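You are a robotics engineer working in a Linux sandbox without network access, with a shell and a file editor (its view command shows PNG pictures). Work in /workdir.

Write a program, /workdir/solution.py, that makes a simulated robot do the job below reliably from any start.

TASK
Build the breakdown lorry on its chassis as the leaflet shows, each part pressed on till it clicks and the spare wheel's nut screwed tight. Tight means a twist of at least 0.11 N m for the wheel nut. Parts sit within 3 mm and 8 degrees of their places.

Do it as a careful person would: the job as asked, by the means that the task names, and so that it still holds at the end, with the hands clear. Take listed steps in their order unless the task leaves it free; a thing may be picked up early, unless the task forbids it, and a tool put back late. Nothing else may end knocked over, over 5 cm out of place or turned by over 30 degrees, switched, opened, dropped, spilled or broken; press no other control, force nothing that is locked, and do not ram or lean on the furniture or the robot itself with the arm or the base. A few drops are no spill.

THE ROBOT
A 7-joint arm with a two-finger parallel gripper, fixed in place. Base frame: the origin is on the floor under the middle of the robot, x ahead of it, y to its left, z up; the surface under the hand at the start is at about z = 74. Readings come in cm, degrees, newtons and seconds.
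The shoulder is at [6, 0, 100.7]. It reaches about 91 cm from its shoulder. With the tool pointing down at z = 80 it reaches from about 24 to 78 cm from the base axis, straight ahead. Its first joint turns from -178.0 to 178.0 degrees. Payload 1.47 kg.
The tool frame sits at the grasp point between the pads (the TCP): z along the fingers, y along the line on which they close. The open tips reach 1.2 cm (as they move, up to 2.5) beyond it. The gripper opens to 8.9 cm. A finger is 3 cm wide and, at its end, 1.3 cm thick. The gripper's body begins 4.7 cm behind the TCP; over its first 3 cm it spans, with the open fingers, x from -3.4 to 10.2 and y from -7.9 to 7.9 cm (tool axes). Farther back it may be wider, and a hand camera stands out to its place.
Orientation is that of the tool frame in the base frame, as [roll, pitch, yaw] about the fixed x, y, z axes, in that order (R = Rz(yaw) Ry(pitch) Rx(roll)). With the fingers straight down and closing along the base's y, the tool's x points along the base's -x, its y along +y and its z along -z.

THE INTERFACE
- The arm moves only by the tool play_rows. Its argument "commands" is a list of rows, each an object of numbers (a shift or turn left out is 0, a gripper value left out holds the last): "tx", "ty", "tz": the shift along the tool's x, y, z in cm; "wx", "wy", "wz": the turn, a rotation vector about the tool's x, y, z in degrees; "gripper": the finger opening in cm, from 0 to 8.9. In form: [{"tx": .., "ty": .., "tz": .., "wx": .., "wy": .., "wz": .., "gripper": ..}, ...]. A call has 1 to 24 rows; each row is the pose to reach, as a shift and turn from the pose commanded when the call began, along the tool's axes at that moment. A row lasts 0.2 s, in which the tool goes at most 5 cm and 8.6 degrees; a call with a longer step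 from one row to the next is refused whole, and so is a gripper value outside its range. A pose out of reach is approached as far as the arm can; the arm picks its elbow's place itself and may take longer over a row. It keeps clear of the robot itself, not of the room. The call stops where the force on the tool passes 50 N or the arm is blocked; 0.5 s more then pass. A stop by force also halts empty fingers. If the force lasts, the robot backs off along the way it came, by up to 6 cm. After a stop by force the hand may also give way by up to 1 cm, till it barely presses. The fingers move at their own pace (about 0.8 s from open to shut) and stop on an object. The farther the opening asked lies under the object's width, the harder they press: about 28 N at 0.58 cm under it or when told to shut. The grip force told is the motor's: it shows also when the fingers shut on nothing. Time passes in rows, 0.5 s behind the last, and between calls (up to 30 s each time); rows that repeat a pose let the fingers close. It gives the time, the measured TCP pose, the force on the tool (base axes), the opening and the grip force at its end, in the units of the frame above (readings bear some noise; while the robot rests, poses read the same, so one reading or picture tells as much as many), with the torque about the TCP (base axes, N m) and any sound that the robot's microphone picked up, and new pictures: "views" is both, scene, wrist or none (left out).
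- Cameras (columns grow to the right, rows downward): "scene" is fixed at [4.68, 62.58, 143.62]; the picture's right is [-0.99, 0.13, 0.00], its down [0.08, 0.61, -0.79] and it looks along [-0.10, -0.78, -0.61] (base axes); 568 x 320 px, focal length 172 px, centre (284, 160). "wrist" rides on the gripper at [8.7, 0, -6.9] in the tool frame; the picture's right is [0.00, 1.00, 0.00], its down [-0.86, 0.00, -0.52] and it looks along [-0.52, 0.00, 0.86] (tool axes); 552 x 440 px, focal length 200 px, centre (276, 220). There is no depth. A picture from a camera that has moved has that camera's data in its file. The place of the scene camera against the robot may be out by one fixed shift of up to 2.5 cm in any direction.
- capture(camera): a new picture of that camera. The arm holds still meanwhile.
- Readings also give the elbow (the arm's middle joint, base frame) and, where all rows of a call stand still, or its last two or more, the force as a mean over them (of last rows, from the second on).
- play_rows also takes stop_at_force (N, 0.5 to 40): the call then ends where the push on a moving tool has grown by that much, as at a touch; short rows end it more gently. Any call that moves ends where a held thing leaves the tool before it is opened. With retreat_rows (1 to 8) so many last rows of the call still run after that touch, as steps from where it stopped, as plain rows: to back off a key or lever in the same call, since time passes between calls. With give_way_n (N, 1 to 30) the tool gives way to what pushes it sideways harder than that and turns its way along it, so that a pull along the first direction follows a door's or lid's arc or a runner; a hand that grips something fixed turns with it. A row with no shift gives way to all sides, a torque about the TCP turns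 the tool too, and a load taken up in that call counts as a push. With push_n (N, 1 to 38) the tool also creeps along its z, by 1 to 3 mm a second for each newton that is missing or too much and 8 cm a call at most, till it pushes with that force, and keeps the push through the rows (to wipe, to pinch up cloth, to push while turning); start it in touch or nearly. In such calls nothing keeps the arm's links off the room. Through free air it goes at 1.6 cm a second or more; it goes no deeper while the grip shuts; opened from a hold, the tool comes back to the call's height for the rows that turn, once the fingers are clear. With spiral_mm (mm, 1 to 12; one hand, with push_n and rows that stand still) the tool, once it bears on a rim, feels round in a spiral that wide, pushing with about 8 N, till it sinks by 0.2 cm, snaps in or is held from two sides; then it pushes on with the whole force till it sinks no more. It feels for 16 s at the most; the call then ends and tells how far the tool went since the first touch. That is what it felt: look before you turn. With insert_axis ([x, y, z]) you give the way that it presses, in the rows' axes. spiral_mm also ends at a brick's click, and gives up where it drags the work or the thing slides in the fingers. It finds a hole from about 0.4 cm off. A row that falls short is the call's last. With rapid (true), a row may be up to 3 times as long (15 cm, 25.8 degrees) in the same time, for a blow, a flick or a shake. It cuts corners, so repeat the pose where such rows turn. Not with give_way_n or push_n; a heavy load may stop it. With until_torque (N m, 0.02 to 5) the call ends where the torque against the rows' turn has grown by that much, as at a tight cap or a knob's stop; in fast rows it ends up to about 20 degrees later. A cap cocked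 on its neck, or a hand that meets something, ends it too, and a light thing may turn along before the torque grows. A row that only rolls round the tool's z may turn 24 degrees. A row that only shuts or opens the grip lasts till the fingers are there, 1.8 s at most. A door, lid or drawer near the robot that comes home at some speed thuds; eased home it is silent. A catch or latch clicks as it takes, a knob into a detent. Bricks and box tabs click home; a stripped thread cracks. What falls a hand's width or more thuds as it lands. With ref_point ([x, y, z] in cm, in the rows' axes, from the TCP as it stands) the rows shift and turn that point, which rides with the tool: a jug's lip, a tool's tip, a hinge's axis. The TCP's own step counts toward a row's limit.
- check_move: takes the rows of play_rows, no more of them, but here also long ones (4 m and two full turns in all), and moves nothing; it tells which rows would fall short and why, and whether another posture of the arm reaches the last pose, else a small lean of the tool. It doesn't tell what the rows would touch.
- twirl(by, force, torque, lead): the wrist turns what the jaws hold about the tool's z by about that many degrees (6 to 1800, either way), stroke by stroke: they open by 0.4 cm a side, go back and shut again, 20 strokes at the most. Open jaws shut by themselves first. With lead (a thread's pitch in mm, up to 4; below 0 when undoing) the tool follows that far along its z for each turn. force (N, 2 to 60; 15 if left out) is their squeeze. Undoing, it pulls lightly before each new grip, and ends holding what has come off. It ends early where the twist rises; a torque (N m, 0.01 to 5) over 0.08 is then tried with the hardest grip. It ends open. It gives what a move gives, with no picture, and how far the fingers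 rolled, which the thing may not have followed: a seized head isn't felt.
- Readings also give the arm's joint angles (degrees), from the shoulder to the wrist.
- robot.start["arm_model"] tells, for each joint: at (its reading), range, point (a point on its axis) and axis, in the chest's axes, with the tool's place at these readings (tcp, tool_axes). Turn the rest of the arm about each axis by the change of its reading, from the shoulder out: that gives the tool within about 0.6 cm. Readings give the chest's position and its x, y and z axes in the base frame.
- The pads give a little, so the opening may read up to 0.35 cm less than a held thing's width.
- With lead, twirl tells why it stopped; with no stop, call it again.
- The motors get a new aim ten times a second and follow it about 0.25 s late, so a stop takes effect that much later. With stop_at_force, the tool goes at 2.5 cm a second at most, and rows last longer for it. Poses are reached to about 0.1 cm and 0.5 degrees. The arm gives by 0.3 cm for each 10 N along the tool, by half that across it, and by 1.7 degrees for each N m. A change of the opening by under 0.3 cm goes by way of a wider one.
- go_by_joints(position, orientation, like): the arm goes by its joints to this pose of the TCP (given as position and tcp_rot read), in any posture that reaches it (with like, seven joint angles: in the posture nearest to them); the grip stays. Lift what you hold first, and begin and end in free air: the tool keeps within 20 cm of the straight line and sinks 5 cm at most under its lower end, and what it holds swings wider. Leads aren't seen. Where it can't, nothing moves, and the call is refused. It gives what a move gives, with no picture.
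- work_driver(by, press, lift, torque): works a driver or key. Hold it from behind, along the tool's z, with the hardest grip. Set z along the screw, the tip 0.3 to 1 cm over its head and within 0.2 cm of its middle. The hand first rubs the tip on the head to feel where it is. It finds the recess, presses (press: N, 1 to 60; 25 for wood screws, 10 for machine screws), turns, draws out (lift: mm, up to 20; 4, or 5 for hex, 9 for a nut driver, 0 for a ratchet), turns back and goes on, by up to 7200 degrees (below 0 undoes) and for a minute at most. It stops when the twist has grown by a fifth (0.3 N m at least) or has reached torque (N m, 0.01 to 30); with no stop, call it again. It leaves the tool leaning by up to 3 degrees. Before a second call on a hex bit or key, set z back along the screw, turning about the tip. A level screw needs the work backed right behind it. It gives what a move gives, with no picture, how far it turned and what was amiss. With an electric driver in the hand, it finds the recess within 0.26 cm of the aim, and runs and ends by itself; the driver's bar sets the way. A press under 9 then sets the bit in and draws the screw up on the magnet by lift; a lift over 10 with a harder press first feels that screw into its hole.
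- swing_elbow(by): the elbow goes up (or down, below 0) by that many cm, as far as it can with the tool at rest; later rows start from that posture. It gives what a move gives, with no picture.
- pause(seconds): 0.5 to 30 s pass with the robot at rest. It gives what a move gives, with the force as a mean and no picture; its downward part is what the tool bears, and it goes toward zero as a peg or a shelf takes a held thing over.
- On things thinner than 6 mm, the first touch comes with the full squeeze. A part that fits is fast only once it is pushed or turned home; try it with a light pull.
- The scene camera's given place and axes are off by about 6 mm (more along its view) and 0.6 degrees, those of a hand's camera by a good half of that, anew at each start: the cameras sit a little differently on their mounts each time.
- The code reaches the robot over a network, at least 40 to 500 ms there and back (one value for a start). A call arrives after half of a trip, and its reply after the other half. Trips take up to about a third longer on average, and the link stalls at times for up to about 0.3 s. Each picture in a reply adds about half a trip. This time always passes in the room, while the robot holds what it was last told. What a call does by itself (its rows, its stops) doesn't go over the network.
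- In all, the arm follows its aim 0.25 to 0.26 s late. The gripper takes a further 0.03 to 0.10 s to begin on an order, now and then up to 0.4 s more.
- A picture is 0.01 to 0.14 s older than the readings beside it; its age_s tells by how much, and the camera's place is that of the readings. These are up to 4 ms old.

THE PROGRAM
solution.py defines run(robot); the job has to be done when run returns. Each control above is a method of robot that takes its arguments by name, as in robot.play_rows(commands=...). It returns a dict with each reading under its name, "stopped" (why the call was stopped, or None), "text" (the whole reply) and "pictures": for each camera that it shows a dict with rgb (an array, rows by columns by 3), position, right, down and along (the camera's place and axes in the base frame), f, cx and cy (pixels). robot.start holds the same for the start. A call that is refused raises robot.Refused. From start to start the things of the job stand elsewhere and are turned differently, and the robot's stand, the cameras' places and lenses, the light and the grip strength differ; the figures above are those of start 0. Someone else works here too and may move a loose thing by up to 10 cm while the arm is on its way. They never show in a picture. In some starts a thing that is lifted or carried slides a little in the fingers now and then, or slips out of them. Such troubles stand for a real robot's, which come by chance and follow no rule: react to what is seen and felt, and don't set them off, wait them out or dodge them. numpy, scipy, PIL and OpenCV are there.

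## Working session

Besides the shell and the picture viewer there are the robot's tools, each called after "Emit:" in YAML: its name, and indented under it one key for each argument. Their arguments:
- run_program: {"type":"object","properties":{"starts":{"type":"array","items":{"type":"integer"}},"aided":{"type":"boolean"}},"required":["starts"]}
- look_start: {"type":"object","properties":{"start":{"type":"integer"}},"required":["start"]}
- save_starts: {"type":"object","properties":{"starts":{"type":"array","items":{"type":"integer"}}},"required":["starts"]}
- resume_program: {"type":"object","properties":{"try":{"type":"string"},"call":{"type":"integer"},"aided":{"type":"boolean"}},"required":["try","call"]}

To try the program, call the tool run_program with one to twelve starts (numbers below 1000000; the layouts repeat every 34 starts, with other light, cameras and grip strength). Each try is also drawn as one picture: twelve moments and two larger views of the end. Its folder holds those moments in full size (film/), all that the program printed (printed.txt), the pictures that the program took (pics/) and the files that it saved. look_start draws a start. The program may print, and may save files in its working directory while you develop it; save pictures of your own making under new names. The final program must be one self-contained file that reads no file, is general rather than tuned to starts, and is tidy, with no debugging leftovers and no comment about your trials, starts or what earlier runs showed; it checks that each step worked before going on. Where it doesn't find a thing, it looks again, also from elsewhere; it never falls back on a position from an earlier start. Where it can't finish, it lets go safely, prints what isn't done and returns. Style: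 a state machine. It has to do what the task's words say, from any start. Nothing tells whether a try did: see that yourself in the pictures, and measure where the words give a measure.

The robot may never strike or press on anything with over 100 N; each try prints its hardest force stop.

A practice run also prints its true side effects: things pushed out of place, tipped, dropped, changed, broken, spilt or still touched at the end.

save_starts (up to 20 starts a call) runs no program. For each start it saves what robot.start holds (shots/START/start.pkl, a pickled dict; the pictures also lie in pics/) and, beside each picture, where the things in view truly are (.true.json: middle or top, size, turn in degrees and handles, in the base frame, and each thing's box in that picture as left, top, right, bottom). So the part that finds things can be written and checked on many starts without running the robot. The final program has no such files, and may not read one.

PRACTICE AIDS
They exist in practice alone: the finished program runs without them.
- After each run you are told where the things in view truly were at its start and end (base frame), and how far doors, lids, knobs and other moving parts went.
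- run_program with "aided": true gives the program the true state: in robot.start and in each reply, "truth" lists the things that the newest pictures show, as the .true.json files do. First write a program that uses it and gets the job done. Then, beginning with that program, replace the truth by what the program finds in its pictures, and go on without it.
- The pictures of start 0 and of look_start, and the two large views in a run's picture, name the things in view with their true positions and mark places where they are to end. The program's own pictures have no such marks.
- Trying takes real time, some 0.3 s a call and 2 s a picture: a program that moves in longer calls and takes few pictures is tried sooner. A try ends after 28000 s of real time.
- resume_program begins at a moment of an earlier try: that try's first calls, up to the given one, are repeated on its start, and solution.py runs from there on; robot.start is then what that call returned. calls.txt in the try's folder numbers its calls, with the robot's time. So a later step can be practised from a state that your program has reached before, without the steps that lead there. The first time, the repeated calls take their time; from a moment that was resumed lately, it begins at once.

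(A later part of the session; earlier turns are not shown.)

```bash
cd /workdir; cat src/g_job.py
```

```text
# --------------------------------------------------------- the state machine

NUT_TORQUE, NUT_PITCH = 0.15, 1.0
TALLEST = max(kind.shape.high[2] for kind in KINDS.values())
MOST_TRIES = 20


class Unfinished(Exception):
    """The job cannot be carried on."""


class Builder:
    """Each state is a method that returns the next state, or None at the end."""

    def __init__(self, robot):
        self.arm, self.bench, self.camera = Arm(robot), Bench(), Camera()
        self.part = self.plan = self.hold = self.last_seen = None
        self.views, self.tries, self.presses, self.lorry_lost = [], 0, 0, True

    def run(self):
        state = self.begin
        while state:
            try:
                state = state()
            except Dropped:
                state = self.dropped
            except Blocked as trouble:
                print(f"Held up in {state.__name__}: {trouble}.")
                state = self.recover
            except Unfinished as reason:
                print(f"Giving up: {reason}.")
                state = self.give_up

    @property
    def step(self):
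        return self.bench.steps_left[0]

    def count_try(self, what):
        self.tries += 1
        if self.tries > MOST_TRIES:
            raise Unfinished(what)

    # ---- moving and looking

    def cleared(self, tools):
        """Tool poses raised over all that stands or may stand there, and drawn in from the leaflet and the limit of reach."""
        arm, bench, holding = self.arm, self.bench, self.hold is not None
        relief = np.maximum(bench.relief(3, self.part if holding else None), TABLE + TALLEST) + 1.5
        points = np.vstack([hand_outline(arm.gap)] + ([apply(self.hold.pose, self.part.kind.hull.cloud)] if holding else []))
        underside, out = FOREARM_GIRTH * unit(np.array(list(itertools.product((-0.6, 0, 0.6), (-0.6, 0, 0.6), [-1])))), []
        for tool in tools:
            for _ in range(40):
                placed = apply(tool, points)
                lowest = np.vstack([placed] + [ball + underside for ball in arm.forearm(tool)])
                tool = shifted(tool, Z * max((relief[cell_of(lowest)] - lowest[:, 2]).max(), 0))
                if arm.spare_reach(tool) > 1.2 and not bench.by_leaflet(placed).any():
                    break
                tool = shifted(tool, -0.7 * unit(arm.wrist(tool) * (1, 1, 0)))
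            out.append(tool)
        return out

    def travel(self, target, gap=None, **options):
        """Goes to a pose over everything on the table."""
        arm = self.arm
        stops = self.cleared([arm.pose] + arm.arc(arm.pose, target))
        heights, order = np.array([stop[2, 3] for stop in stops]), np.arange(len(stops))
        heights = (heights - 1.5 * np.maximum(np.abs(order[:, None] - order) - 1, 0)).max(1)
        stops = [arm.pose] + [shifted(stop, Z * (height - stop[2, 3])) for stop, height in zip(stops, heights)]
        path = [row for a, b in zip(stops, stops[1:]) for row in arm.line(a, b, 4.4)]
        arm.follow(path + arm.line(stops[-1], target, 2.5), gap, **options)

    def descend(self, target, gap=None):
        """Goes over a pose, feels its way down to it and takes a picture."""
        self.travel(self.cleared([target])[0], gap)
        self.arm.move(target, pace=0.5, stop_at_force=7, views="wrist")

    def picture(self):
        arm = self.arm
        if "wrist" not in (arm.reply.get("pictures") or {}):
            arm.play([arm.pose], views="wrist")
        return View(self.camera, arm.reply["pictures"]["wrist"], arm.pose, arm.gap)

    def aimed(self, point, turn, distance, lean, row):
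        """The pose for a picture of a point, with the hand turned so much from facing away from the robot."""
        return self.camera.aimed(point, heading(point - self.arm.shoulder) + turn, distance, lean, row)

    def look(self, point, turn, distance, lean=0, row=-0.1):
        target = self.arm.within_reach(self.aimed(point, turn, distance, lean, row))
        self.travel(self.cleared([target])[0], OPEN, views="wrist")
        return self.picture()

    def look_aslant(self):
        """Adds a picture of the part from a side that shows it well and that the pictures so far lack."""
        arm, part = self.arm, self.part
        points, others = apply(part.at, part.kind.shape.cloud[::9]), self.bench.bodies(but=part)
        tools = [self.aimed(part.middle, turn + 7 * (self.tries % 3 - 1), 19, -12, 0) for turn in range(-160, 161, 20)]
        choices = []
        for tool in self.cleared(tools):
            joints, camera = arm.solve(tool), tool @ self.camera.mount
            right, down, ahead = apply(inv(camera), part.middle)
            if joints is None or abs(right) > 0.8 * ahead or not -0.7 * ahead < down < 0.3 * ahead:
                continue
            sight = camera[:3, 3] - part.middle
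            hidden = np.any([shape.hides(apply(inv(at), points), apply(inv(at), camera[:3, 3])) for shape, at in others], 0)
            new = min([between(sight, view.eye - part.middle) for view in self.views], default=0)
            endwise = min(abs(unit(sight) @ part.at[:3, 0]), 0.55)
            choices.append((min(new, 70) / 50 + 1.5 * endwise - 2 * hidden.mean() - np.linalg.norm(sight) / 12
                            - abs(joints[6] - arm.joints[6]) / 900, tool))
        if choices:
            self.travel(max(choices, key=lambda choice: choice[0])[1], OPEN, views="wrist")
        self.views.append(self.picture() if choices else self.look(part.middle, 50 * len(self.views) - 70, 25))

    def overview(self, spots, height=35):
        """Pictures from straight above some (bearing, radius) spots."""
        points = [rot(Z * bearing) @ (radius, 0, TABLE) + self.arm.shoulder * (1, 1, 0) for bearing, radius in spots]
        if np.linalg.norm(points[-1] - self.arm.pose[:3, 3]) < np.linalg.norm(points[0] - self.arm.pose[:3, 3]):
            points.reverse()
        return [self.look(point, 0, height, 25, -0.1) for point in points]

    def straighten(self, always=False):
        """Undoes the sideways drift of the elbow and the winding of the wrist."""
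        arm = self.arm
        if always or abs(arm.joints[2]) > 30 or arm.solve(arm.pose) is None:
            outward = (arm.pose[:3, 3] - arm.shoulder) * (1, 1, 0)
            home = arm.shoulder + unit(outward) * np.clip(np.linalg.norm(outward), 40, 52) + 3 * Z * (self.hold is not None)
            lifted = self.cleared([arm.pose])[0]
            arm.play(arm.line(arm.pose, lifted) + arm.line(lifted, pose(home, lifted[:3, :3])))
            arm.unfold(pose(home, facing_down(heading(outward))))

    # ---- getting to know the table

    def begin(self):
        bearing = np.clip(heading(self.arm.pose[:3, 3] - self.arm.shoulder), -70, 70)
        self.arm.unfold(pose(rot(Z * bearing) @ (42, 0, 104) + self.arm.shoulder * (1, 1, 0), facing_down(bearing)))
        return self.survey

    def survey(self):
        """Finds the table, the lorry and the parts, and calibrates the camera on the lorry."""
        self.count_try("the chassis was not found")
        self.straighten()
        bench, shift = self.bench, 6 * (self.tries % 3 - 1)
        views = self.overview([(bearing + shift, 56 if k % 2 else 42) for k, bearing in enumerate(range(-72, 73, 18))])
        if not (bench.find_table(views) and bench.find_chassis(views)):
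            return self.survey
        self.straighten()
        close = [self.look(apply(bench.chassis, X * x), turn, distance, lean, -0.25)
                 for x, turn, distance, lean in ((0, 0, 23, 20), (4, -80, 19, 0), (0, 0, 20, 0), (-4, 80, 19, 0))]
        rivals, first_mount = [], self.camera.mount
        for turn in (0, 180):
            self.camera.mount = first_mount
            rivals.append((*calibrate(close, bench.built, bench.chassis @ spin(Z, turn)), self.camera.mount))
            if rivals[-1][1] > 0.54:
                break
        bench.chassis, share, self.camera.mount = max(rivals, key=lambda rival: rival[1])
        if share < 0.42 - 0.01 * self.tries:
            bench.chassis, self.camera.mount = None, first_mount
            return self.survey
        bench.stand = bench.chassis if bench.stand is None else bench.stand
        bench.find_table(views)
        bench.find_trays(views)
        bench.loose, self.lorry_lost = [], False
        bench.find_parts(views + close, SEEN)
        self.tries = max(self.tries - 1, 0)
        return self.choose

    def choose(self):
        """Picks the part for the leaflet's next step; one that has failed again and again is looked for anew."""
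        if self.lorry_lost:
            return self.survey
        if self.arm.sounds["pop"] or not self.bench.steps_left:
            return self.inspect
        kind = self.step[0]
        self.count_try(f"the {kind.name} could not be mounted")
        parts = sorted([part for part in self.bench.loose if part.kind is kind], key=lambda part: -part.score)
        if parts and self.tries % 5 == 0:
            self.bench.dismiss(parts.pop())
            return self.search
        if not parts:
            return self.search if self.last_seen is None else self.look_round
        self.part = parts[(self.tries - 1) // 2 % len(parts)]
        return self.locate

    def look_round(self):
        """Looks from three sides at the place where a part went missing."""
        bench, point, self.last_seen = self.bench, self.last_seen, None
        self.straighten()
        side = 1 if self.arm.joints[6] < 0 else -1
        views = [self.look(point, side * turn, 28, 8) for turn in (115, 0, -115)]
        bench.review(views, SURE)
        if bench.missing() and np.linalg.norm(point - bench.chassis[:3, 3]) < 28:
            bench.find_on_lorry(views)
        bench.find_parts(views, SEEN)
        return self.choose

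    def search(self):
        """Looks over the whole table and the lorry again for what is missing; doubtful parts are judged anew."""
        bench = self.bench
        self.straighten()
        middle = heading(bench.chassis[:3, 3] - self.arm.shoulder) + 5 * (self.tries % 3 - 1)
        if self.tries < 4:
            views = self.overview([(middle + turn, (42, 60)[k % 2]) for k, turn in enumerate(range(-54, 55, 18))])
        else:
            views = self.overview([(middle + turn, (40, 66, 53)[k % 3]) for k, turn in enumerate(range(-56, 57, 8))], 26)
        bench.loose = [part for part in bench.loose if part.score > SURE]
        bench.find_trays(views)
        bench.review(views, SEEN - 0.005 * self.tries)
        if self.step[0] in bench.missing():
            self.last_seen = bench.chassis[:3, 3] + bench.chassis[:3, 0] * 8 * (self.tries % 3 - 1)
            bench.mirages = bench.mirages[1:]
        return self.choose

    def locate(self):
        """Looks at the part and its neighbours from two sides, and from more while its attitude is in doubt."""
        bench, part = self.bench, self.part
        self.straighten()
        self.views, self.last_seen = [], part.middle
        self.look_aslant()
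        self.look_aslant()
        bench.review(self.views, SURE, part)
        if part not in bench.loose or self.arm.sounds["pop"]:
            return self.choose
        while (lead := bench.study(self.views, part, self.tries > 1)) < CLEAR_LEAD and len(self.views) < 5:
            self.look_aslant()
        if part.score < SEEN:
            bench.dismiss(part)
            return self.choose
        return self.bring_near if lead < CLEAR_LEAD / 2 and self.tries < 3 else self.prepare

    # ---- handling a part

    def bring_near(self):
        """Plans to move a part whose attitude is still in doubt to a spot where it can be seen better."""
        self.plan = plan_set_down(self.arm, self.bench, self.part, None)
        return self.approach if self.plan else self.prepare

    def prepare(self):
        """Plans a direct move to the lorry, else one by way of a free spot, else clears a neighbour away."""
        arm, bench, part, (kind, place) = self.arm, self.bench, self.part, self.step
        if part.kind is not kind:
            self.plan = plan_set_down(arm, bench, part, None)
            return self.approach if self.plan else self.choose
        self.plan = plan_mounting(arm, bench, part, place, part) or plan_set_down(arm, bench, part, place)
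        if not self.plan and self.tries % 4 < 3:
            self.plan = plan_set_down(arm, bench, part, place, askew=True)
        if self.plan:
            return self.approach
        for other in sorted(bench.loose, key=lambda other: np.linalg.norm(other.middle - part.middle)):
            near = np.linalg.norm(other.middle - part.middle) < 5 + other.kind.shape.radius + kind.shape.radius
            if near and other.kind is not kind and plan_set_down(arm, bench, other, None):
                self.part = other
                return self.locate
        bench.tried.clear()
        return self.choose

    def approach(self):
        """Checks the part from just above it, then goes down round it."""
        arm, bench, part, grasp = self.arm, self.bench, self.part, self.plan.grasp
        shape, others = part.kind.shape, bench.bodies(but=part)
        gap = Station(arm, bench, part.at, part).opening(part.at @ grasp.entry, grasp.span, 1.8)
        bench.tried.append(part.at @ grasp.entry)
        self.descend(part.at @ grasp.entry @ STAND_OFF, gap)
        view = self.picture()
        spread = (0.5, 0.5, 0.003, 0.02, 0.02, 0.01 if part.kind.round else 2)
        at = snap_to([view], shape, part.at, twist_grid((0.3, 0.3, 0, 0, 0, 0), 5), others, 6)
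        at = fit([view] + self.views, shape, at, stiffness(spread), others, (3, 2, 1.5, 1.5))[0]
        if judge([view], shape, at, others)[0] < 0.38 or apart(at, part.at)[0] > 0.6:
            return self.choose
        part.at = at
        target = at @ grasp.entry
        arm.follow(arm.line(arm.pose, target @ pose(-Z * 3.5), 1.5))
        arm.follow(arm.line(arm.pose, target, 0.4), stop_at_force=6)
        arm.settle(target)
        return self.grip

    def grip(self):
        """Shuts the fingers; their gap must then be the part's width."""
        arm, grasp = self.arm, self.plan.grasp
        opened = arm.gap
        arm.set_gap(0, views="wrist")
        if abs(arm.gap - grasp.width + 0.1) > 0.4:
            arm.set_gap(max(opened, arm.gap + 0.6))
            arm.move(arm.pose @ STAND_OFF)
            return self.choose
        self.hold, self.presses = Hold(self.picture(), self.part.kind.shape, inv(grasp.tool)), 0
        return self.lift

    def lift(self):
        """Lifts the part; its looks are noted anew if something has stood between it and the camera."""
        arm, hold, others = self.arm, self.hold, self.bench.bodies(but=self.part)
        view = self.picture()
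        for _ in range(3):
            points = apply(view.tool @ hold.pose, hold.shape.cloud)
            hidden = view.shows(points, others).sum() < 0.97 * view.shows(points).sum()
            arm.move(shifted(arm.pose, 3 * Z), pace=1, views="wrist" if hidden else "none")
            if not hidden:
                break
            view = self.picture()
            self.hold = Hold(view, hold.shape, hold.pose)
        return self.square_up if self.part.kind is STACK and self.plan.final else self.carry

    def square_up(self):
        """A stack may roll between the pads; its black foot is looked at against the table beside the lorry."""
        outward = self.bench.chassis[:3, 1] * np.sign(self.plan.goal[1, 3])
        self.travel(self.cleared([shifted(self.target(), 8 * outward)])[0], views="wrist")
        view = self.picture()
        self.hold.update(view)
        self.hold.follow_roll(view)
        return self.carry

    def target(self):
        """The tool's pose with the held part at its goal."""
        return (self.bench.chassis @ self.plan.goal if self.plan.final else self.plan.goal) @ inv(self.hold.pose)

    def height(self):
        return self.arm.pose[2, 3] - self.target()[2, 3]

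    def carry(self):
        self.descend(shifted(self.target(), Z * (BOLT_TOP + 1 if self.part.kind.round else 3)))
        return self.align

    def align(self):
        """Finds how the part sits between the pads, and where the lorry stands now."""
        arm, bench, kind, grasp = self.arm, self.bench, self.part.kind, self.plan.grasp
        if arm.gap < grasp.width - 0.7:
            raise Dropped()
        view = self.picture()
        recognised = self.hold.update(view) > 0.2
        if not self.plan.final:
            return self.set_down
        self.lorry_lost = not bench.track_chassis([view], [(kind.shape, view.tool @ self.hold.pose)])
        room = Station(arm, bench, self.target(), self.part).clearance(self.target(), grasp.width, grasp.width)
        return self.put_back if self.lorry_lost or not recognised or room < 0.03 else self.press

    def lower(self, depth, force):
        """Lowers the part slowly to a depth under its goal, or until it bears with the force."""
        self.arm.play(self.arm.line(self.arm.pose, shifted(self.target(), -depth * Z), 0.11), stop_at_force=force)

    def seated(self):
        """Whether the wheel is down on the deck, the nut is on its thread, or any other part has clicked."""
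        if self.part.kind.round:
            return self.height() < (1.0 if self.part.kind is WHEEL else 0.85)
        return self.arm.sounds["snap"] > 0

    def press(self):
        arm, kind = self.arm, self.part.kind
        lead = BOLT_TOP - self.step[1][2, 3] if kind.round else STUD_HEIGHT
        start = shifted(self.target(), Z * (lead + 0.6))
        arm.sounds["snap"] = 0
        arm.play(arm.line(arm.pose, start, 0.6) + [start], stop_at_force=8)
        if not arm.reply["stopped"]:
            arm.settle(start, 0.03)
            self.lower(0.12, 4 if kind is NUT else 8)
        if not self.seated() and self.height() < 0.35:
            self.lower(0.7, 15)
        return self.feel if not self.seated() else self.screw if kind is NUT else self.release

    def feel(self):
        """Feels round for the studs or the bolt that the part has missed."""
        arm = self.arm
        if self.height() < (BOLT_TOP + 0.7 if self.part.kind.round else 2 * STUD_HEIGHT):
            arm.play([arm.pose] * 2, push_n=12, spiral_mm=3, insert_axis=(-arm.pose[2, :3]).tolist())
        return self.back_off if not self.seated() else self.screw if self.part.kind is NUT else self.release

    def back_off(self):
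        """Lifts a part that has not gone home, to aim anew or to take a new grip."""
        arm = self.arm
        arm.play(arm.line(arm.pose, shifted(arm.pose, 1.2 * Z), 0.15))
        self.presses += 1
        return self.carry if self.presses < 2 else self.put_back

    def put_back(self):
        grasp = self.plan.grasp
        self.plan = Plan(grasp, self.part.at @ grasp.entry @ inv(grasp.tool), self.part.at)
        return self.carry

    def screw(self):
        """Turns the nut until it is down on the wheel and its twist has risen to the torque."""
        arm, turned = self.arm, 0
        for _ in range(5):
            reply = arm.call("twirl", by=1200, force=15, torque=NUT_TORQUE, lead=NUT_PITCH)
            turned += abs(reply["fingers rolled"])
            if "torque asked for" in str(reply["stopped"]):
                return self.release if turned > 720 else self.unscrew
        self.let_go()
        raise Dropped()

    def unscrew(self):
        """Takes off a nut that has jammed at the start of its thread."""
        self.arm.call("twirl", by=-1100, force=30, lead=-NUT_PITCH)
        self.arm.set_gap(0)
        self.presses += 1
        return self.back_off

    def let_go(self):
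        """Opens the fingers as far as there is room and draws the hand back; if it catches, a little to either side."""
        arm = self.arm
        station = Station(arm, self.bench, arm.pose, self.part)
        self.hold = None
        arm.set_gap(max(station.opening(arm.pose, self.plan.grasp.width, 1.4), arm.gap))
        start = arm.pose
        for aside in (0, 0.25, -0.25):
            beside = start @ pose(aside * X)
            path = arm.line(arm.pose, beside, 0.5) + arm.line(beside, beside @ STAND_OFF, 0.5)
            if not arm.play(path, stop_at_force=5, views="wrist")["stopped"]:
                break

    def release(self):
        """Lets go of the mounted part and sees that it has stayed."""
        bench, part = self.bench, self.part
        self.let_go()
        if bench.shows_mounted([self.picture()], part, self.plan.goal) < 0.3:
            self.straighten()
            views = [self.look(apply(bench.chassis, self.plan.goal[:3, 3]), turn, 24) for turn in (60, -60)]
            if bench.shows_mounted(views, part, self.plan.goal) < 0.3:
                raise Dropped()
        bench.mount(part, self.plan.goal)
        self.tries, self.last_seen = 0, None
        return self.choose

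    def set_down(self):
        arm = self.arm
        arm.play(arm.line(arm.pose, shifted(self.target(), 0.8 * Z), 0.6), stop_at_force=4)
        if not arm.reply["stopped"]:
            self.lower(0.3, 3)
        self.part.at = self.plan.rest
        self.let_go()
        return self.choose

    def inspect(self):
        """Looks at the lorry when it is finished or something has popped; a part that is astray is mounted again."""
        bench, views = self.bench, []
        self.count_try("the lorry could not be checked")
        self.straighten()
        for turns in ((60, -60), (-130, 0, 130)):
            views += [self.look(bench.chassis[:3, 3], turn, 28) for turn in turns]
            self.lorry_lost = not bench.track_chassis(views, [])
            if self.lorry_lost:
                return self.survey
            kept = bench.still_mounted(views)
            if len(kept) == len(bench.mounted):
                break
        astray, sounds = len(bench.mounted) - len(kept), self.arm.sounds
        sounds["pop"] = max(sounds["pop"] - astray, 0)
        if astray:
            bench.rebuild(kept)
            self.last_seen = apply(bench.chassis, self.step[1][:3, 3])
            return self.look_round
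        if sounds["pop"]:
            return self.press_again
        if bench.steps_left:
            return self.choose
        print("The lorry is built.")
        return None

    def press_again(self):
        """What has popped off may have sunk back onto its studs: presses on each part, the latest first, till it clicks."""
        arm, pops = self.arm, self.arm.sounds["pop"]
        arm.sounds.clear()
        for kind, place in reversed(self.bench.mounted):
            tool = None if kind.round or arm.sounds["snap"] >= pops else plan_pressing(arm, self.bench, kind, place)
            if tool is not None:
                self.descend(shifted(tool, Z), 0)
                arm.play(arm.line(arm.pose, shifted(tool, -0.8 * Z), 0.11), stop_at_force=12)
                arm.move(tool @ STAND_OFF, pace=1)
        return self.choose

    # ---- troubles

    def dropped(self):
        """Goes to look for the part under the place where it left the fingers."""
        arm = self.arm
        self.hold, self.last_seen = None, np.r_[arm.pose[:2, 3], TABLE + 3]
        self.bench.loose.remove(self.part)
        arm.play(arm.line(arm.pose, shifted(arm.pose, 4 * Z), 2))
        return self.look_round

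    def recover(self):
        """Draws back after a move that was stopped, and unwinds the arm if it fell short."""
        self.count_try("the arm is blocked")
        arm, touched = self.arm, self.arm.reply["stopped"]
        way = Z if self.hold is not None else unit(Z - arm.pose[:3, 2])
        arm.play(arm.line(arm.pose, shifted(arm.pose, 5 * way), 0.5), stop_at_force=10)
        if not touched:
            self.straighten(always=True)
        if self.hold is None:
            return self.choose
        self.presses += 1
        if self.presses < 2:
            return self.carry
        if self.plan.final:
            self.lorry_lost |= bool(touched)
        else:
            self.bench.tried += [self.target()] * 2
        return self.put_back

    def give_up(self):
        """Puts down what the hand holds, lifts it clear and tells what is left."""
        arm = self.arm
        with suppress(Blocked, Dropped):
            if self.hold is not None:
                self.put_back()
                self.carry()
                self.set_down()
        with suppress(Blocked, Dropped):
            if self.hold is not None:
                arm.play(arm.line(arm.pose, pose((*arm.pose[:2, 3], TABLE), arm.pose[:3, :3]), 0.5), stop_at_force=3)
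                self.let_go()
            arm.play(arm.line(arm.pose, shifted(self.cleared([arm.pose])[0], 4 * Z)))
        print("Not done: " + (", ".join(kind.name for kind, _ in self.bench.steps_left) or "the last check") + ".")
        return None


def run(robot):
    Builder(robot).run()
```

Emit:
run_program:
  starts: [23,26,29,27,30,31,32,15,17]
  aided: true

```text
start 23: the program ran to its end; ended at 1193 s after 376 calls; force stops 0; side effects: none; picture: runs/020_start23/film.png
truly, at the start (base frame, cm): spare wheel middle [50.0, -46.1, 75.0], turned -106.0 degrees; drive motor middle [55.3, 16.4, 75.4], turned 5.0 degrees; lorry bonnet middle [71.3, 40.5, 76.3], turned -90.0 degrees; front bumper middle [47.5, 22.6, 74.8], turned -168.0 degrees; dashboard middle [52.8, 41.3, 76.3], turned 62.0 degrees; lorry seat middle [41.3, 36.4, 76.0], turned 74.0 degrees; lorry seat middle [51.1, 9.8, 76.0], turned 101.0 degrees; lorry cab middle [68.6, 27.8, 78.1], turned -88.0 degrees; battery pack middle [43.4, 7.8, 75.3], turned 44.0 degrees; exhaust stack middle [53.0, -19.5, 78.3], turned -89.0 degrees; exhaust stack middle [53.0, -25.5, 78.3], turned -90.0 degrees; crane post middle [46.6, -25.1, 76.3], turned 116.0 degrees; crane jib middle [70.3, -33.9, 78.3], turned -88.0 degrees; light bar middle [71.0, -21.2, 75.3], turned 0.0 degrees; wheel nut middle [49.2, -4.6, 74.7], turned -76.0 degrees; crane parts tray middle [62.0, -28.0, 74.6], turned -90.0 degrees
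truly, at the end (base frame, cm): spare wheel middle [66.9, -4.1, 81.6], turned -101.0 degrees; lorry bonnet middle [67.0, 13.0, 82.5], turned -90.0 degrees; front bumper middle [67.0, 17.7, 81.4], turned -90.0 degrees; lorry cab middle [66.9, 6.3, 84.3], turned -90.0 degrees; battery pack middle [66.9, 1.7, 81.9], turned 90.0 degrees; exhaust stack middle [69.9, 2.0, 84.5], turned -89.0 degrees; exhaust stack middle [63.9, 2.0, 84.5], turned -90.0 degrees; crane post middle [66.9, -10.3, 82.9], turned 90.0 degrees; crane jib middle [66.9, -11.7, 88.5], turned -90.0 degrees; light bar middle [66.9, 7.1, 88.4], turned 90.0 degrees; wheel nut middle [66.9, -4.1, 83.4], turned -85.0 degrees; lorry chassis middle [66.9, 3.0, 78.9], turned -90.0 degrees; lorry leaflet middle [98.0, -0.2, 87.3], turned -93.0 degrees; crane parts tray middle [62.0, -28.0, 74.6], turned -90.0 degrees; cab parts tray middle [62.0, 34.0, 74.6], turned -90.0 degrees
Held up in locate: the arm fell short.
The lorry is built.
mounted 15 pics 129 real 1285s waiting 700s

start 26: the program ran to its end; ended at 1276 s after 390 calls; force stops 0; side effects: none; picture: runs/020_start26/film.png
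truly, at the start (base frame, cm): spare wheel middle [51.8, -37.0, 75.4], turned -87.0 degrees; drive motor middle [55.0, 26.8, 75.8], turned -87.0 degrees; lorry bonnet middle [61.3, 25.5, 76.3], turned -90.0 degrees; front bumper middle [35.2, 15.2, 74.8], turned -10.0 degrees; dashboard middle [46.7, 24.7, 76.3], turned 25.0 degrees; lorry seat middle [34.5, 27.3, 76.0], turned -116.0 degrees; lorry seat middle [46.7, 1.3, 76.0], turned -119.0 degrees; lorry cab middle [58.6, 12.8, 78.1], turned -88.0 degrees; battery pack middle [42.7, -4.6, 75.3], turned 131.0 degrees; exhaust stack middle [43.0, -34.5, 78.3], turned -89.0 degrees; exhaust stack middle [43.0, -40.5, 78.3], turned -90.0 degrees; crane post middle [45.1, -22.9, 76.3], turned -55.0 degrees; crane jib middle [34.5, -44.8, 77.9], turned -136.0 degrees; light bar middle [54.9, -51.2, 75.3], turned 99.0 degrees; wheel nut middle [35.6, -33.2, 74.7], turned -5.0 degrees; lorry chassis middle [57.0, -12.0, 78.9], turned -90.0 degrees
truly, at the end (base frame, cm): spare wheel middle [56.8, -19.1, 81.6], turned -79.0 degrees; lorry bonnet middle [57.0, -2.1, 82.5], turned -90.0 degrees; front bumper middle [57.0, 2.7, 81.4], turned -90.0 degrees; lorry cab middle [56.9, -8.7, 84.3], turned -90.0 degrees; battery pack middle [56.9, -13.3, 81.9], turned -91.0 degrees; exhaust stack middle [59.9, -13.1, 84.5], turned -91.0 degrees; exhaust stack middle [53.9, -13.0, 84.5], turned -91.0 degrees; crane post middle [56.8, -25.3, 82.9], turned -90.0 degrees; crane jib middle [56.8, -26.7, 88.5], turned -91.0 degrees; light bar middle [56.9, -7.9, 88.4], turned 89.0 degrees; wheel nut middle [56.8, -19.1, 83.4], turned 48.0 degrees; lorry chassis middle [56.9, -12.0, 78.9], turned -90.0 degrees; lorry leaflet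 middle [89.0, -12.2, 87.3], turned -88.0 degrees; crane parts tray middle [52.0, -43.0, 74.6], turned -90.0 degrees; cab parts tray middle [52.0, 19.0, 74.6], turned -90.0 degrees
The lorry is built.
mounted 15 pics 140 real 1394s waiting 764s

start 29: the program ran to its end; ended at 1254 s after 388 calls; force stops 0; side effects: none; picture: runs/020_start29/film.png
truly, at the start (base frame, cm): spare wheel middle [61.7, -21.9, 75.4], turned -83.0 degrees; drive motor middle [65.0, 41.8, 75.8], turned -87.0 degrees; lorry bonnet middle [41.5, 36.8, 75.9], turned 95.0 degrees; front bumper middle [54.1, 34.4, 75.2], turned -79.0 degrees; dashboard middle [44.6, 17.3, 75.9], turned 21.0 degrees; lorry seat middle [53.8, 14.4, 76.0], turned -25.0 degrees; lorry seat middle [56.5, 39.7, 76.4], turned 120.0 degrees; lorry cab middle [53.1, 2.7, 77.7], turned 5.0 degrees; battery pack middle [44.1, 6.3, 75.3], turned 65.0 degrees; exhaust stack middle [52.7, -20.0, 78.3], turned -85.0 degrees; exhaust stack middle [53.2, -26.0, 78.3], turned -86.0 degrees; crane post middle [42.8, -15.5, 76.3], turned -45.0 degrees; crane jib middle [71.7, -37.3, 78.3], turned 17.0 degrees; light bar middle [78.8, -11.7, 74.9], turned -85.0 degrees; wheel nut middle [56.9, -7.2, 74.7], turned 22.0 degrees; lorry chassis middle [67.0, 3.0, 78.9], turned -90.0 degrees
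truly, at the end (base frame, cm): spare wheel middle [67.0, -4.1, 81.6], turned -128.0 degrees; lorry bonnet middle [67.0, 13.0, 82.5], turned -90.0 degrees; front bumper middle [67.0, 17.7, 81.4], turned -90.0 degrees; lorry cab middle [67.0, 6.3, 84.3], turned -90.0 degrees; battery pack middle [67.0, 1.7, 81.9], turned 90.0 degrees; exhaust stack middle [70.0, 2.0, 84.5], turned -95.0 degrees; exhaust stack middle [64.0, 2.0, 84.5], turned -95.0 degrees; crane post middle [67.0, -10.3, 82.9], turned -90.0 degrees; crane jib middle [67.0, -11.6, 88.5], turned -90.0 degrees; light bar middle [67.0, 7.1, 88.4], turned -90.0 degrees; wheel nut middle [67.0, -4.1, 83.4], turned 80.0 degrees; lorry chassis middle [67.0, 3.0, 78.9], turned -90.0 degrees; lorry leaflet middle [97.8, -1.2, 87.3], turned -92.0 degrees; crane parts tray middle [62.3, -27.8, 74.6], turned -86.0 degrees; cab parts tray middle [62.0, 34.0, 74.6], turned -90.0 degrees
The lorry is built.
mounted 15 pics 137 real 1344s waiting 747s

start 27: the program ran to its end; ended at 1182 s after 372 calls; force stops 0; side effects: none; picture: runs/020_start27/film.png
truly, at the start (base frame, cm): spare wheel middle [56.8, -22.0, 75.4], turned -87.0 degrees; drive motor middle [38.3, 36.7, 75.4], turned 113.0 degrees; lorry bonnet middle [66.3, 40.5, 76.3], turned -90.0 degrees; front bumper middle [47.3, 39.2, 75.2], turned 2.0 degrees; dashboard middle [47.3, 26.0, 76.3], turned 104.0 degrees; lorry seat middle [49.8, 31.8, 76.4], turned 115.0 degrees; lorry seat middle [44.4, 6.3, 76.0], turned -21.0 degrees; lorry cab middle [38.5, 27.1, 77.7], turned 80.0 degrees; battery pack middle [42.3, 16.2, 75.3], turned -160.0 degrees; exhaust stack middle [48.0, -19.5, 78.3], turned -89.0 degrees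; exhaust stack middle [48.0, -25.5, 78.3], turned -90.0 degrees; crane post middle [59.7, -44.9, 76.3], turned 106.0 degrees; crane jib middle [65.4, -33.8, 78.3], turned -88.0 degrees; light bar middle [37.7, -17.7, 74.9], turned -127.0 degrees; wheel nut middle [38.3, -10.3, 74.7], turned -83.0 degrees; cab parts tray middle [57.0, 34.0, 74.6], turned -90.0 degrees
truly, at the end (base frame, cm): spare wheel middle [62.0, -4.1, 81.6], turned -80.0 degrees; lorry bonnet middle [62.0, 13.0, 82.5], turned -90.0 degrees; front bumper middle [62.0, 17.7, 81.4], turned -90.0 degrees; lorry seat middle [60.5, 4.9, 82.6], turned -90.0 degrees; lorry cab middle [62.0, 6.3, 84.3], turned -90.0 degrees; battery pack middle [62.0, 1.7, 81.9], turned -90.0 degrees; exhaust stack middle [65.0, 2.0, 84.5], turned -90.0 degrees; exhaust stack middle [59.0, 2.0, 84.5], turned -90.0 degrees; crane post middle [62.0, -10.3, 82.9], turned 90.0 degrees; crane jib middle [62.0, -11.6, 88.5], turned -90.0 degrees; light bar middle [62.0, 7.1, 88.4], turned -90.0 degrees; wheel nut middle [62.0, -4.1, 83.4], turned -82.0 degrees; lorry chassis middle [62.0, 3.0, 78.9], turned -90.0 degrees; lorry leaflet middle [94.3, 7.6, 87.3], turned -92.0 degrees; crane parts tray middle [57.0, -28.0, 74.6], turned -90.0 degrees; cab parts tray middle [57.0, 34.0, 74.6], turned -90.0 degrees
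The lorry is built.
mounted 15 pics 129 real 1284s waiting 723s

start 30: the program ran to its end; ended at 1197 s after 365 calls; force stops 0; side effects: none; picture: runs/020_start30/film.png
truly, at the start (base frame, cm): spare wheel middle [36.8, -35.2, 75.0], turned -139.0 degrees; drive motor middle [38.5, 24.1, 75.4], turned -179.0 degrees; lorry bonnet middle [38.3, 33.0, 75.9], turned 15.0 degrees; front bumper middle [44.7, 9.6, 74.8], turned 52.0 degrees; dashboard middle [53.9, 36.5, 76.3], turned 2.0 degrees; lorry seat middle [48.8, 34.8, 76.4], turned -97.0 degrees; lorry seat middle [47.7, 47.1, 76.0], turned -18.0 degrees; lorry cab middle [63.6, 22.8, 78.1], turned -88.0 degrees; battery pack middle [48.8, 26.2, 75.7], turned -75.0 degrees; exhaust stack middle [48.0, -24.5, 78.3], turned -89.0 degrees; exhaust stack middle [48.0, -30.5, 78.3], turned -90.0 degrees; crane post middle [48.0, -13.9, 76.3], turned 177.0 degrees; crane jib middle [48.3, -50.8, 77.9], turned -54.0 degrees; light bar middle [49.5, 1.1, 74.9], turned -34.0 degrees; wheel nut middle [69.7, -50.7, 74.7], turned 98.0 degrees; lorry chassis middle [62.0, -2.0, 78.9], turned -90.0 degrees
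truly, at the end (base frame, cm): spare wheel middle [61.9, -9.1, 81.6], turned -153.0 degrees; lorry bonnet middle [61.9, 8.0, 82.5], turned -90.0 degrees; front bumper middle [61.9, 12.7, 81.4], turned -90.0 degrees; lorry cab middle [61.9, 1.3, 84.3], turned -90.0 degrees; battery pack middle [61.9, -3.3, 81.9], turned -90.0 degrees; exhaust stack middle [64.9, -3.0, 84.5], turned -91.0 degrees; exhaust stack middle [58.9, -3.0, 84.5], turned -90.0 degrees; crane post middle [61.9, -15.3, 82.9], turned -90.0 degrees; crane jib middle [61.9, -16.7, 88.5], turned -90.0 degrees; light bar middle [61.9, 2.1, 88.4], turned -90.0 degrees; wheel nut middle [61.9, -9.1, 83.4], turned 53.0 degrees; lorry chassis middle [61.9, -2.0, 78.9], turned -90.0 degrees; lorry leaflet middle [93.3, -1.2, 87.3], turned -92.0 degrees; crane parts tray middle [57.0, -33.0, 74.6], turned -90.0 degrees; cab parts tray middle [57.0, 29.0, 74.6], turned -90.0 degrees
The lorry is built.
mounted 15 pics 134 real 1305s waiting 713s

start 31: the program ran to its end; ended at 1148 s after 338 calls; force stops 0; side effects: none; picture: runs/020_start31/film.png
truly, at the start (base frame, cm): spare wheel middle [35.5, -21.0, 75.0], turned -124.0 degrees; drive motor middle [55.0, 46.8, 75.8], turned -87.0 degrees; lorry bonnet middle [61.3, 45.5, 76.3], turned -90.0 degrees; front bumper middle [42.3, 44.2, 75.2], turned 2.0 degrees; dashboard middle [33.3, 36.4, 75.9], turned 151.0 degrees; lorry seat middle [43.4, 32.7, 76.4], turned 22.0 degrees; lorry seat middle [36.3, 23.5, 76.0], turned -14.0 degrees; lorry cab middle [42.8, 16.3, 77.7], turned -105.0 degrees; battery pack middle [34.0, 16.7, 75.3], turned -158.0 degrees; exhaust stack middle [43.0, -14.5, 78.3], turned -89.0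 degrees; exhaust stack middle [43.0, -20.5, 78.3], turned -90.0 degrees; crane post middle [38.9, -4.5, 76.3], turned 44.0 degrees; crane jib middle [55.7, -40.3, 77.9], turned 70.0 degrees; light bar middle [37.6, 3.9, 74.9], turned -34.0 degrees; wheel nut middle [40.8, -39.4, 74.7], turned -72.0 degrees; lorry chassis middle [57.0, 8.0, 78.9], turned -90.0 degrees
truly, at the end (base frame, cm): spare wheel middle [57.0, 0.9, 81.6], turned -54.0 degrees; lorry bonnet middle [57.0, 18.0, 82.5], turned -90.0 degrees; front bumper middle [57.0, 22.7, 81.4], turned -90.0 degrees; dashboard middle [57.0, 12.7, 82.5], turned -90.0 degrees; lorry seat middle [58.4, 9.9, 82.6], turned -90.0 degrees; lorry cab middle [57.0, 11.3, 84.3], turned -90.0 degrees; battery pack middle [57.0, 6.7, 81.9], turned -90.0 degrees; exhaust stack middle [60.0, 7.0, 84.5], turned -91.0 degrees; exhaust stack middle [54.0, 7.0, 84.5], turned -87.0 degrees; crane post middle [57.0, -5.3, 82.9], turned 90.0 degrees; crane jib middle [57.0, -6.7, 88.5], turned -90.0 degrees; light bar middle [57.0, 12.1, 88.4], turned -90.0 degrees; wheel nut middle [57.0, 0.9, 83.4], turned -69.0 degrees; lorry chassis middle [57.0, 8.0, 78.9], turned -90.0 degrees; lorry leaflet middle [88.8, 11.7, 87.3], turned -91.0 degrees; crane parts tray middle [52.0, -23.0, 74.6], turned -90.0 degrees
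The lorry is built.
mounted 15 pics 125 real 1214s waiting 672s

start 32: the program ran to its end; ended at 1111 s after 357 calls; force stops 0; side effects: none; picture: runs/020_start32/film.png
truly, at the start (base frame, cm): spare wheel middle [56.8, -17.0, 75.4], turned -87.0 degrees; drive motor middle [60.0, 46.8, 75.8], turned -87.0 degrees; lorry bonnet middle [66.3, 45.5, 76.3], turned -90.0 degrees; front bumper middle [38.8, 29.3, 74.8], turned -177.0 degrees; dashboard middle [48.6, 47.2, 76.3], turned -169.0 degrees; lorry seat middle [45.9, 36.9, 76.4], turned -98.0 degrees; lorry seat middle [49.2, 56.6, 76.0], turned -144.0 degrees; lorry cab middle [63.6, 32.8, 78.1], turned -88.0 degrees; battery pack middle [49.1, 14.4, 75.3], turned 144.0 degrees; exhaust stack middle [48.0, -14.5, 78.3], turned -89.0 degrees; exhaust stack middle [48.0, -20.5, 78.3], turned -90.0 degrees; crane post middle [43.9, 6.4, 76.3], turned 64.0 degrees; crane jib middle [65.4, -28.8, 78.3], turned -88.0 degrees; light bar middle [39.7, -25.1, 74.9], turned 15.0 degrees; wheel nut middle [72.8, -36.2, 74.7], turned 52.0 degrees; lorry chassis middle [62.0, 8.0, 78.9], turned -90.0 degrees
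truly, at the end (base frame, cm): spare wheel middle [61.9, 0.9, 81.6], turned -81.0 degrees; lorry bonnet middle [62.0, 18.0, 82.5], turned -90.0 degrees; front bumper middle [62.0, 22.7, 81.4], turned -90.0 degrees; lorry cab middle [62.0, 11.3, 84.3], turned -90.0 degrees; battery pack middle [61.9, 6.7, 81.9], turned 90.0 degrees; exhaust stack middle [59.0, 7.0, 84.5], turned -90.0 degrees; exhaust stack middle [65.0, 7.0, 84.5], turned -92.0 degrees; crane post middle [61.9, -5.3, 82.9], turned 90.0 degrees; crane jib middle [61.9, -6.6, 88.5], turned -90.0 degrees; light bar middle [62.0, 12.1, 88.4], turned 90.0 degrees; wheel nut middle [61.9, 0.9, 83.4], turned 73.0 degrees; lorry chassis middle [62.0, 8.0, 78.9], turned -90.0 degrees; lorry leaflet middle [93.6, 11.3, 87.3], turned -92.0 degrees; crane parts tray middle [57.0, -23.0, 74.6], turned -90.0 degrees; cab parts tray middle [57.0, 39.0, 74.6], turned -90.0 degrees
The lorry is built.
mounted 15 pics 129 real 1242s waiting 677s

start 15: the program ran to its end; ended at 1236 s after 389 calls; force stops 0; side effects: none; picture: runs/020_start15/film.png
truly, at the start (base frame, cm): spare wheel middle [34.1, -24.4, 75.0], turned 89.0 degrees; drive motor middle [42.4, 16.8, 75.8], turned 172.0 degrees; lorry bonnet middle [61.3, 30.5, 76.3], turned -90.0 degrees; front bumper middle [44.3, 31.3, 75.2], turned -164.0 degrees; dashboard middle [33.7, 10.4, 75.9], turned 19.0 degrees; lorry seat middle [46.6, 6.7, 76.0], turned 110.0 degrees; lorry seat middle [34.6, 31.2, 76.0], turned -55.0 degrees; lorry cab middle [58.6, 17.8, 78.1], turned -88.0 degrees; battery pack middle [34.3, 1.3, 75.3], turned 1.0 degrees; exhaust stack middle [43.0, -29.5, 78.3], turned -89.0 degrees;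 exhaust stack middle [43.0, -35.5, 78.3], turned -90.0 degrees; crane post middle [29.9, -34.0, 76.3], turned 124.0 degrees; crane jib middle [31.7, -41.8, 77.9], turned -138.0 degrees; light bar middle [43.9, -15.6, 74.9], turned -1.0 degrees; wheel nut middle [39.5, -53.9, 74.7], turned -17.0 degrees; lorry chassis middle [57.0, -7.0, 78.9], turned -90.0 degrees
truly, at the end (base frame, cm): spare wheel middle [56.9, -14.1, 81.6], turned 55.0 degrees; lorry bonnet middle [57.0, 3.0, 82.5], turned -90.0 degrees; front bumper middle [57.0, 7.7, 81.4], turned -90.0 degrees; lorry seat middle [58.4, -5.1, 82.6], turned -90.0 degrees; lorry cab middle [57.0, -3.7, 84.3], turned -90.0 degrees; battery pack middle [57.0, -8.3, 81.9], turned 90.0 degrees; exhaust stack middle [60.0, -8.0, 84.5], turned -1.0 degrees; exhaust stack middle [54.0, -8.0, 84.5], turned -90.0 degrees; crane post middle [56.9, -20.3, 82.9], turned 90.0 degrees; crane jib middle [56.9, -21.7, 88.5], turned -90.0 degrees; light bar middle [57.0, -2.9, 88.4], turned 90.0 degrees; wheel nut middle [56.9, -14.1, 83.4], turned -8.0 degrees; lorry chassis middle [57.0, -7.0, 78.9], turned -90.0 degrees; lorry leaflet middle [87.7, -8.6, 87.3], turned -92.0 degrees; crane parts tray middle [52.0, -38.0, 74.6], turned -90.0 degrees; cab parts tray middle [52.0, 24.0, 74.6], turned -90.0 degrees
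The lorry is built.
mounted 15 pics 140 real 1309s waiting 752s

start 17: the program ran to its end; ended at 1105 s after 341 calls; force stops 0; side effects: none; picture: runs/020_start17/film.png
truly, at the start (base frame, cm): spare wheel middle [45.0, -1.5, 75.0], turned -21.0 degrees; drive motor middle [36.2, 24.4, 75.4], turned -152.0 degrees; lorry bonnet middle [61.3, 40.5, 76.3], turned -90.0 degrees; front bumper middle [35.3, 38.1, 74.8], turned -168.0 degrees; dashboard middle [48.8, 41.5, 76.3], turned 2.0 degrees; lorry seat middle [39.6, 11.3, 76.0], turned 174.0 degrees; lorry seat middle [40.6, 16.0, 76.0], turned -61.0 degrees; lorry cab middle [58.6, 27.8, 78.1], turned -88.0 degrees; battery pack middle [43.8, 40.3, 75.7], turned 151.0 degrees; exhaust stack middle [43.0, -19.5, 78.3], turned -89.0 degrees; exhaust stack middle [43.0, -25.5, 78.3], turned -90.0 degrees; crane post middle [56.6, -44.1, 76.3], turned 164.0 degrees; crane jib middle [68.4, -42.2, 77.9], turned -101.0 degrees; light bar middle [61.0, -21.2, 75.3], turned 0.0 degrees; wheel nut middle [52.5, -37.3, 75.1], turned 10.0 degrees; lorry chassis middle [57.0, 3.0, 78.9], turned -90.0 degrees
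truly, at the end (base frame, cm): spare wheel middle [56.9, -4.1, 81.6], turned 0.0 degrees; lorry bonnet middle [57.0, 13.0, 82.5], turned -90.0 degrees; front bumper middle [57.0, 17.7, 81.4], turned -90.0 degrees; lorry cab middle [57.0, 6.3, 84.3], turned -90.0 degrees; battery pack middle [57.0, 1.7, 81.9], turned 90.0 degrees; exhaust stack middle [60.0, 2.0, 84.5], turned -89.0 degrees; exhaust stack middle [54.0, 2.0, 84.5], turned -91.0 degrees; crane post middle [56.9, -10.3, 82.9], turned 90.0 degrees; crane jib middle [56.9, -11.6, 88.5], turned -90.0 degrees; light bar middle [57.0, 7.1, 88.4], turned 89.0 degrees; wheel nut middle [56.9, -4.1, 83.4], turned 40.0 degrees; lorry chassis middle [57.0, 3.0, 78.9], turned -90.0 degrees; lorry leaflet middle [88.4, 7.6, 87.3], turned -93.0 degrees; crane parts tray middle [52.0, -28.0, 74.6], turned -90.0 degrees; cab parts tray middle [52.0, 34.0, 74.6], turned -90.0 degrees
The lorry is built.
mounted 15 pics 123 real 1198s waiting 660s
```

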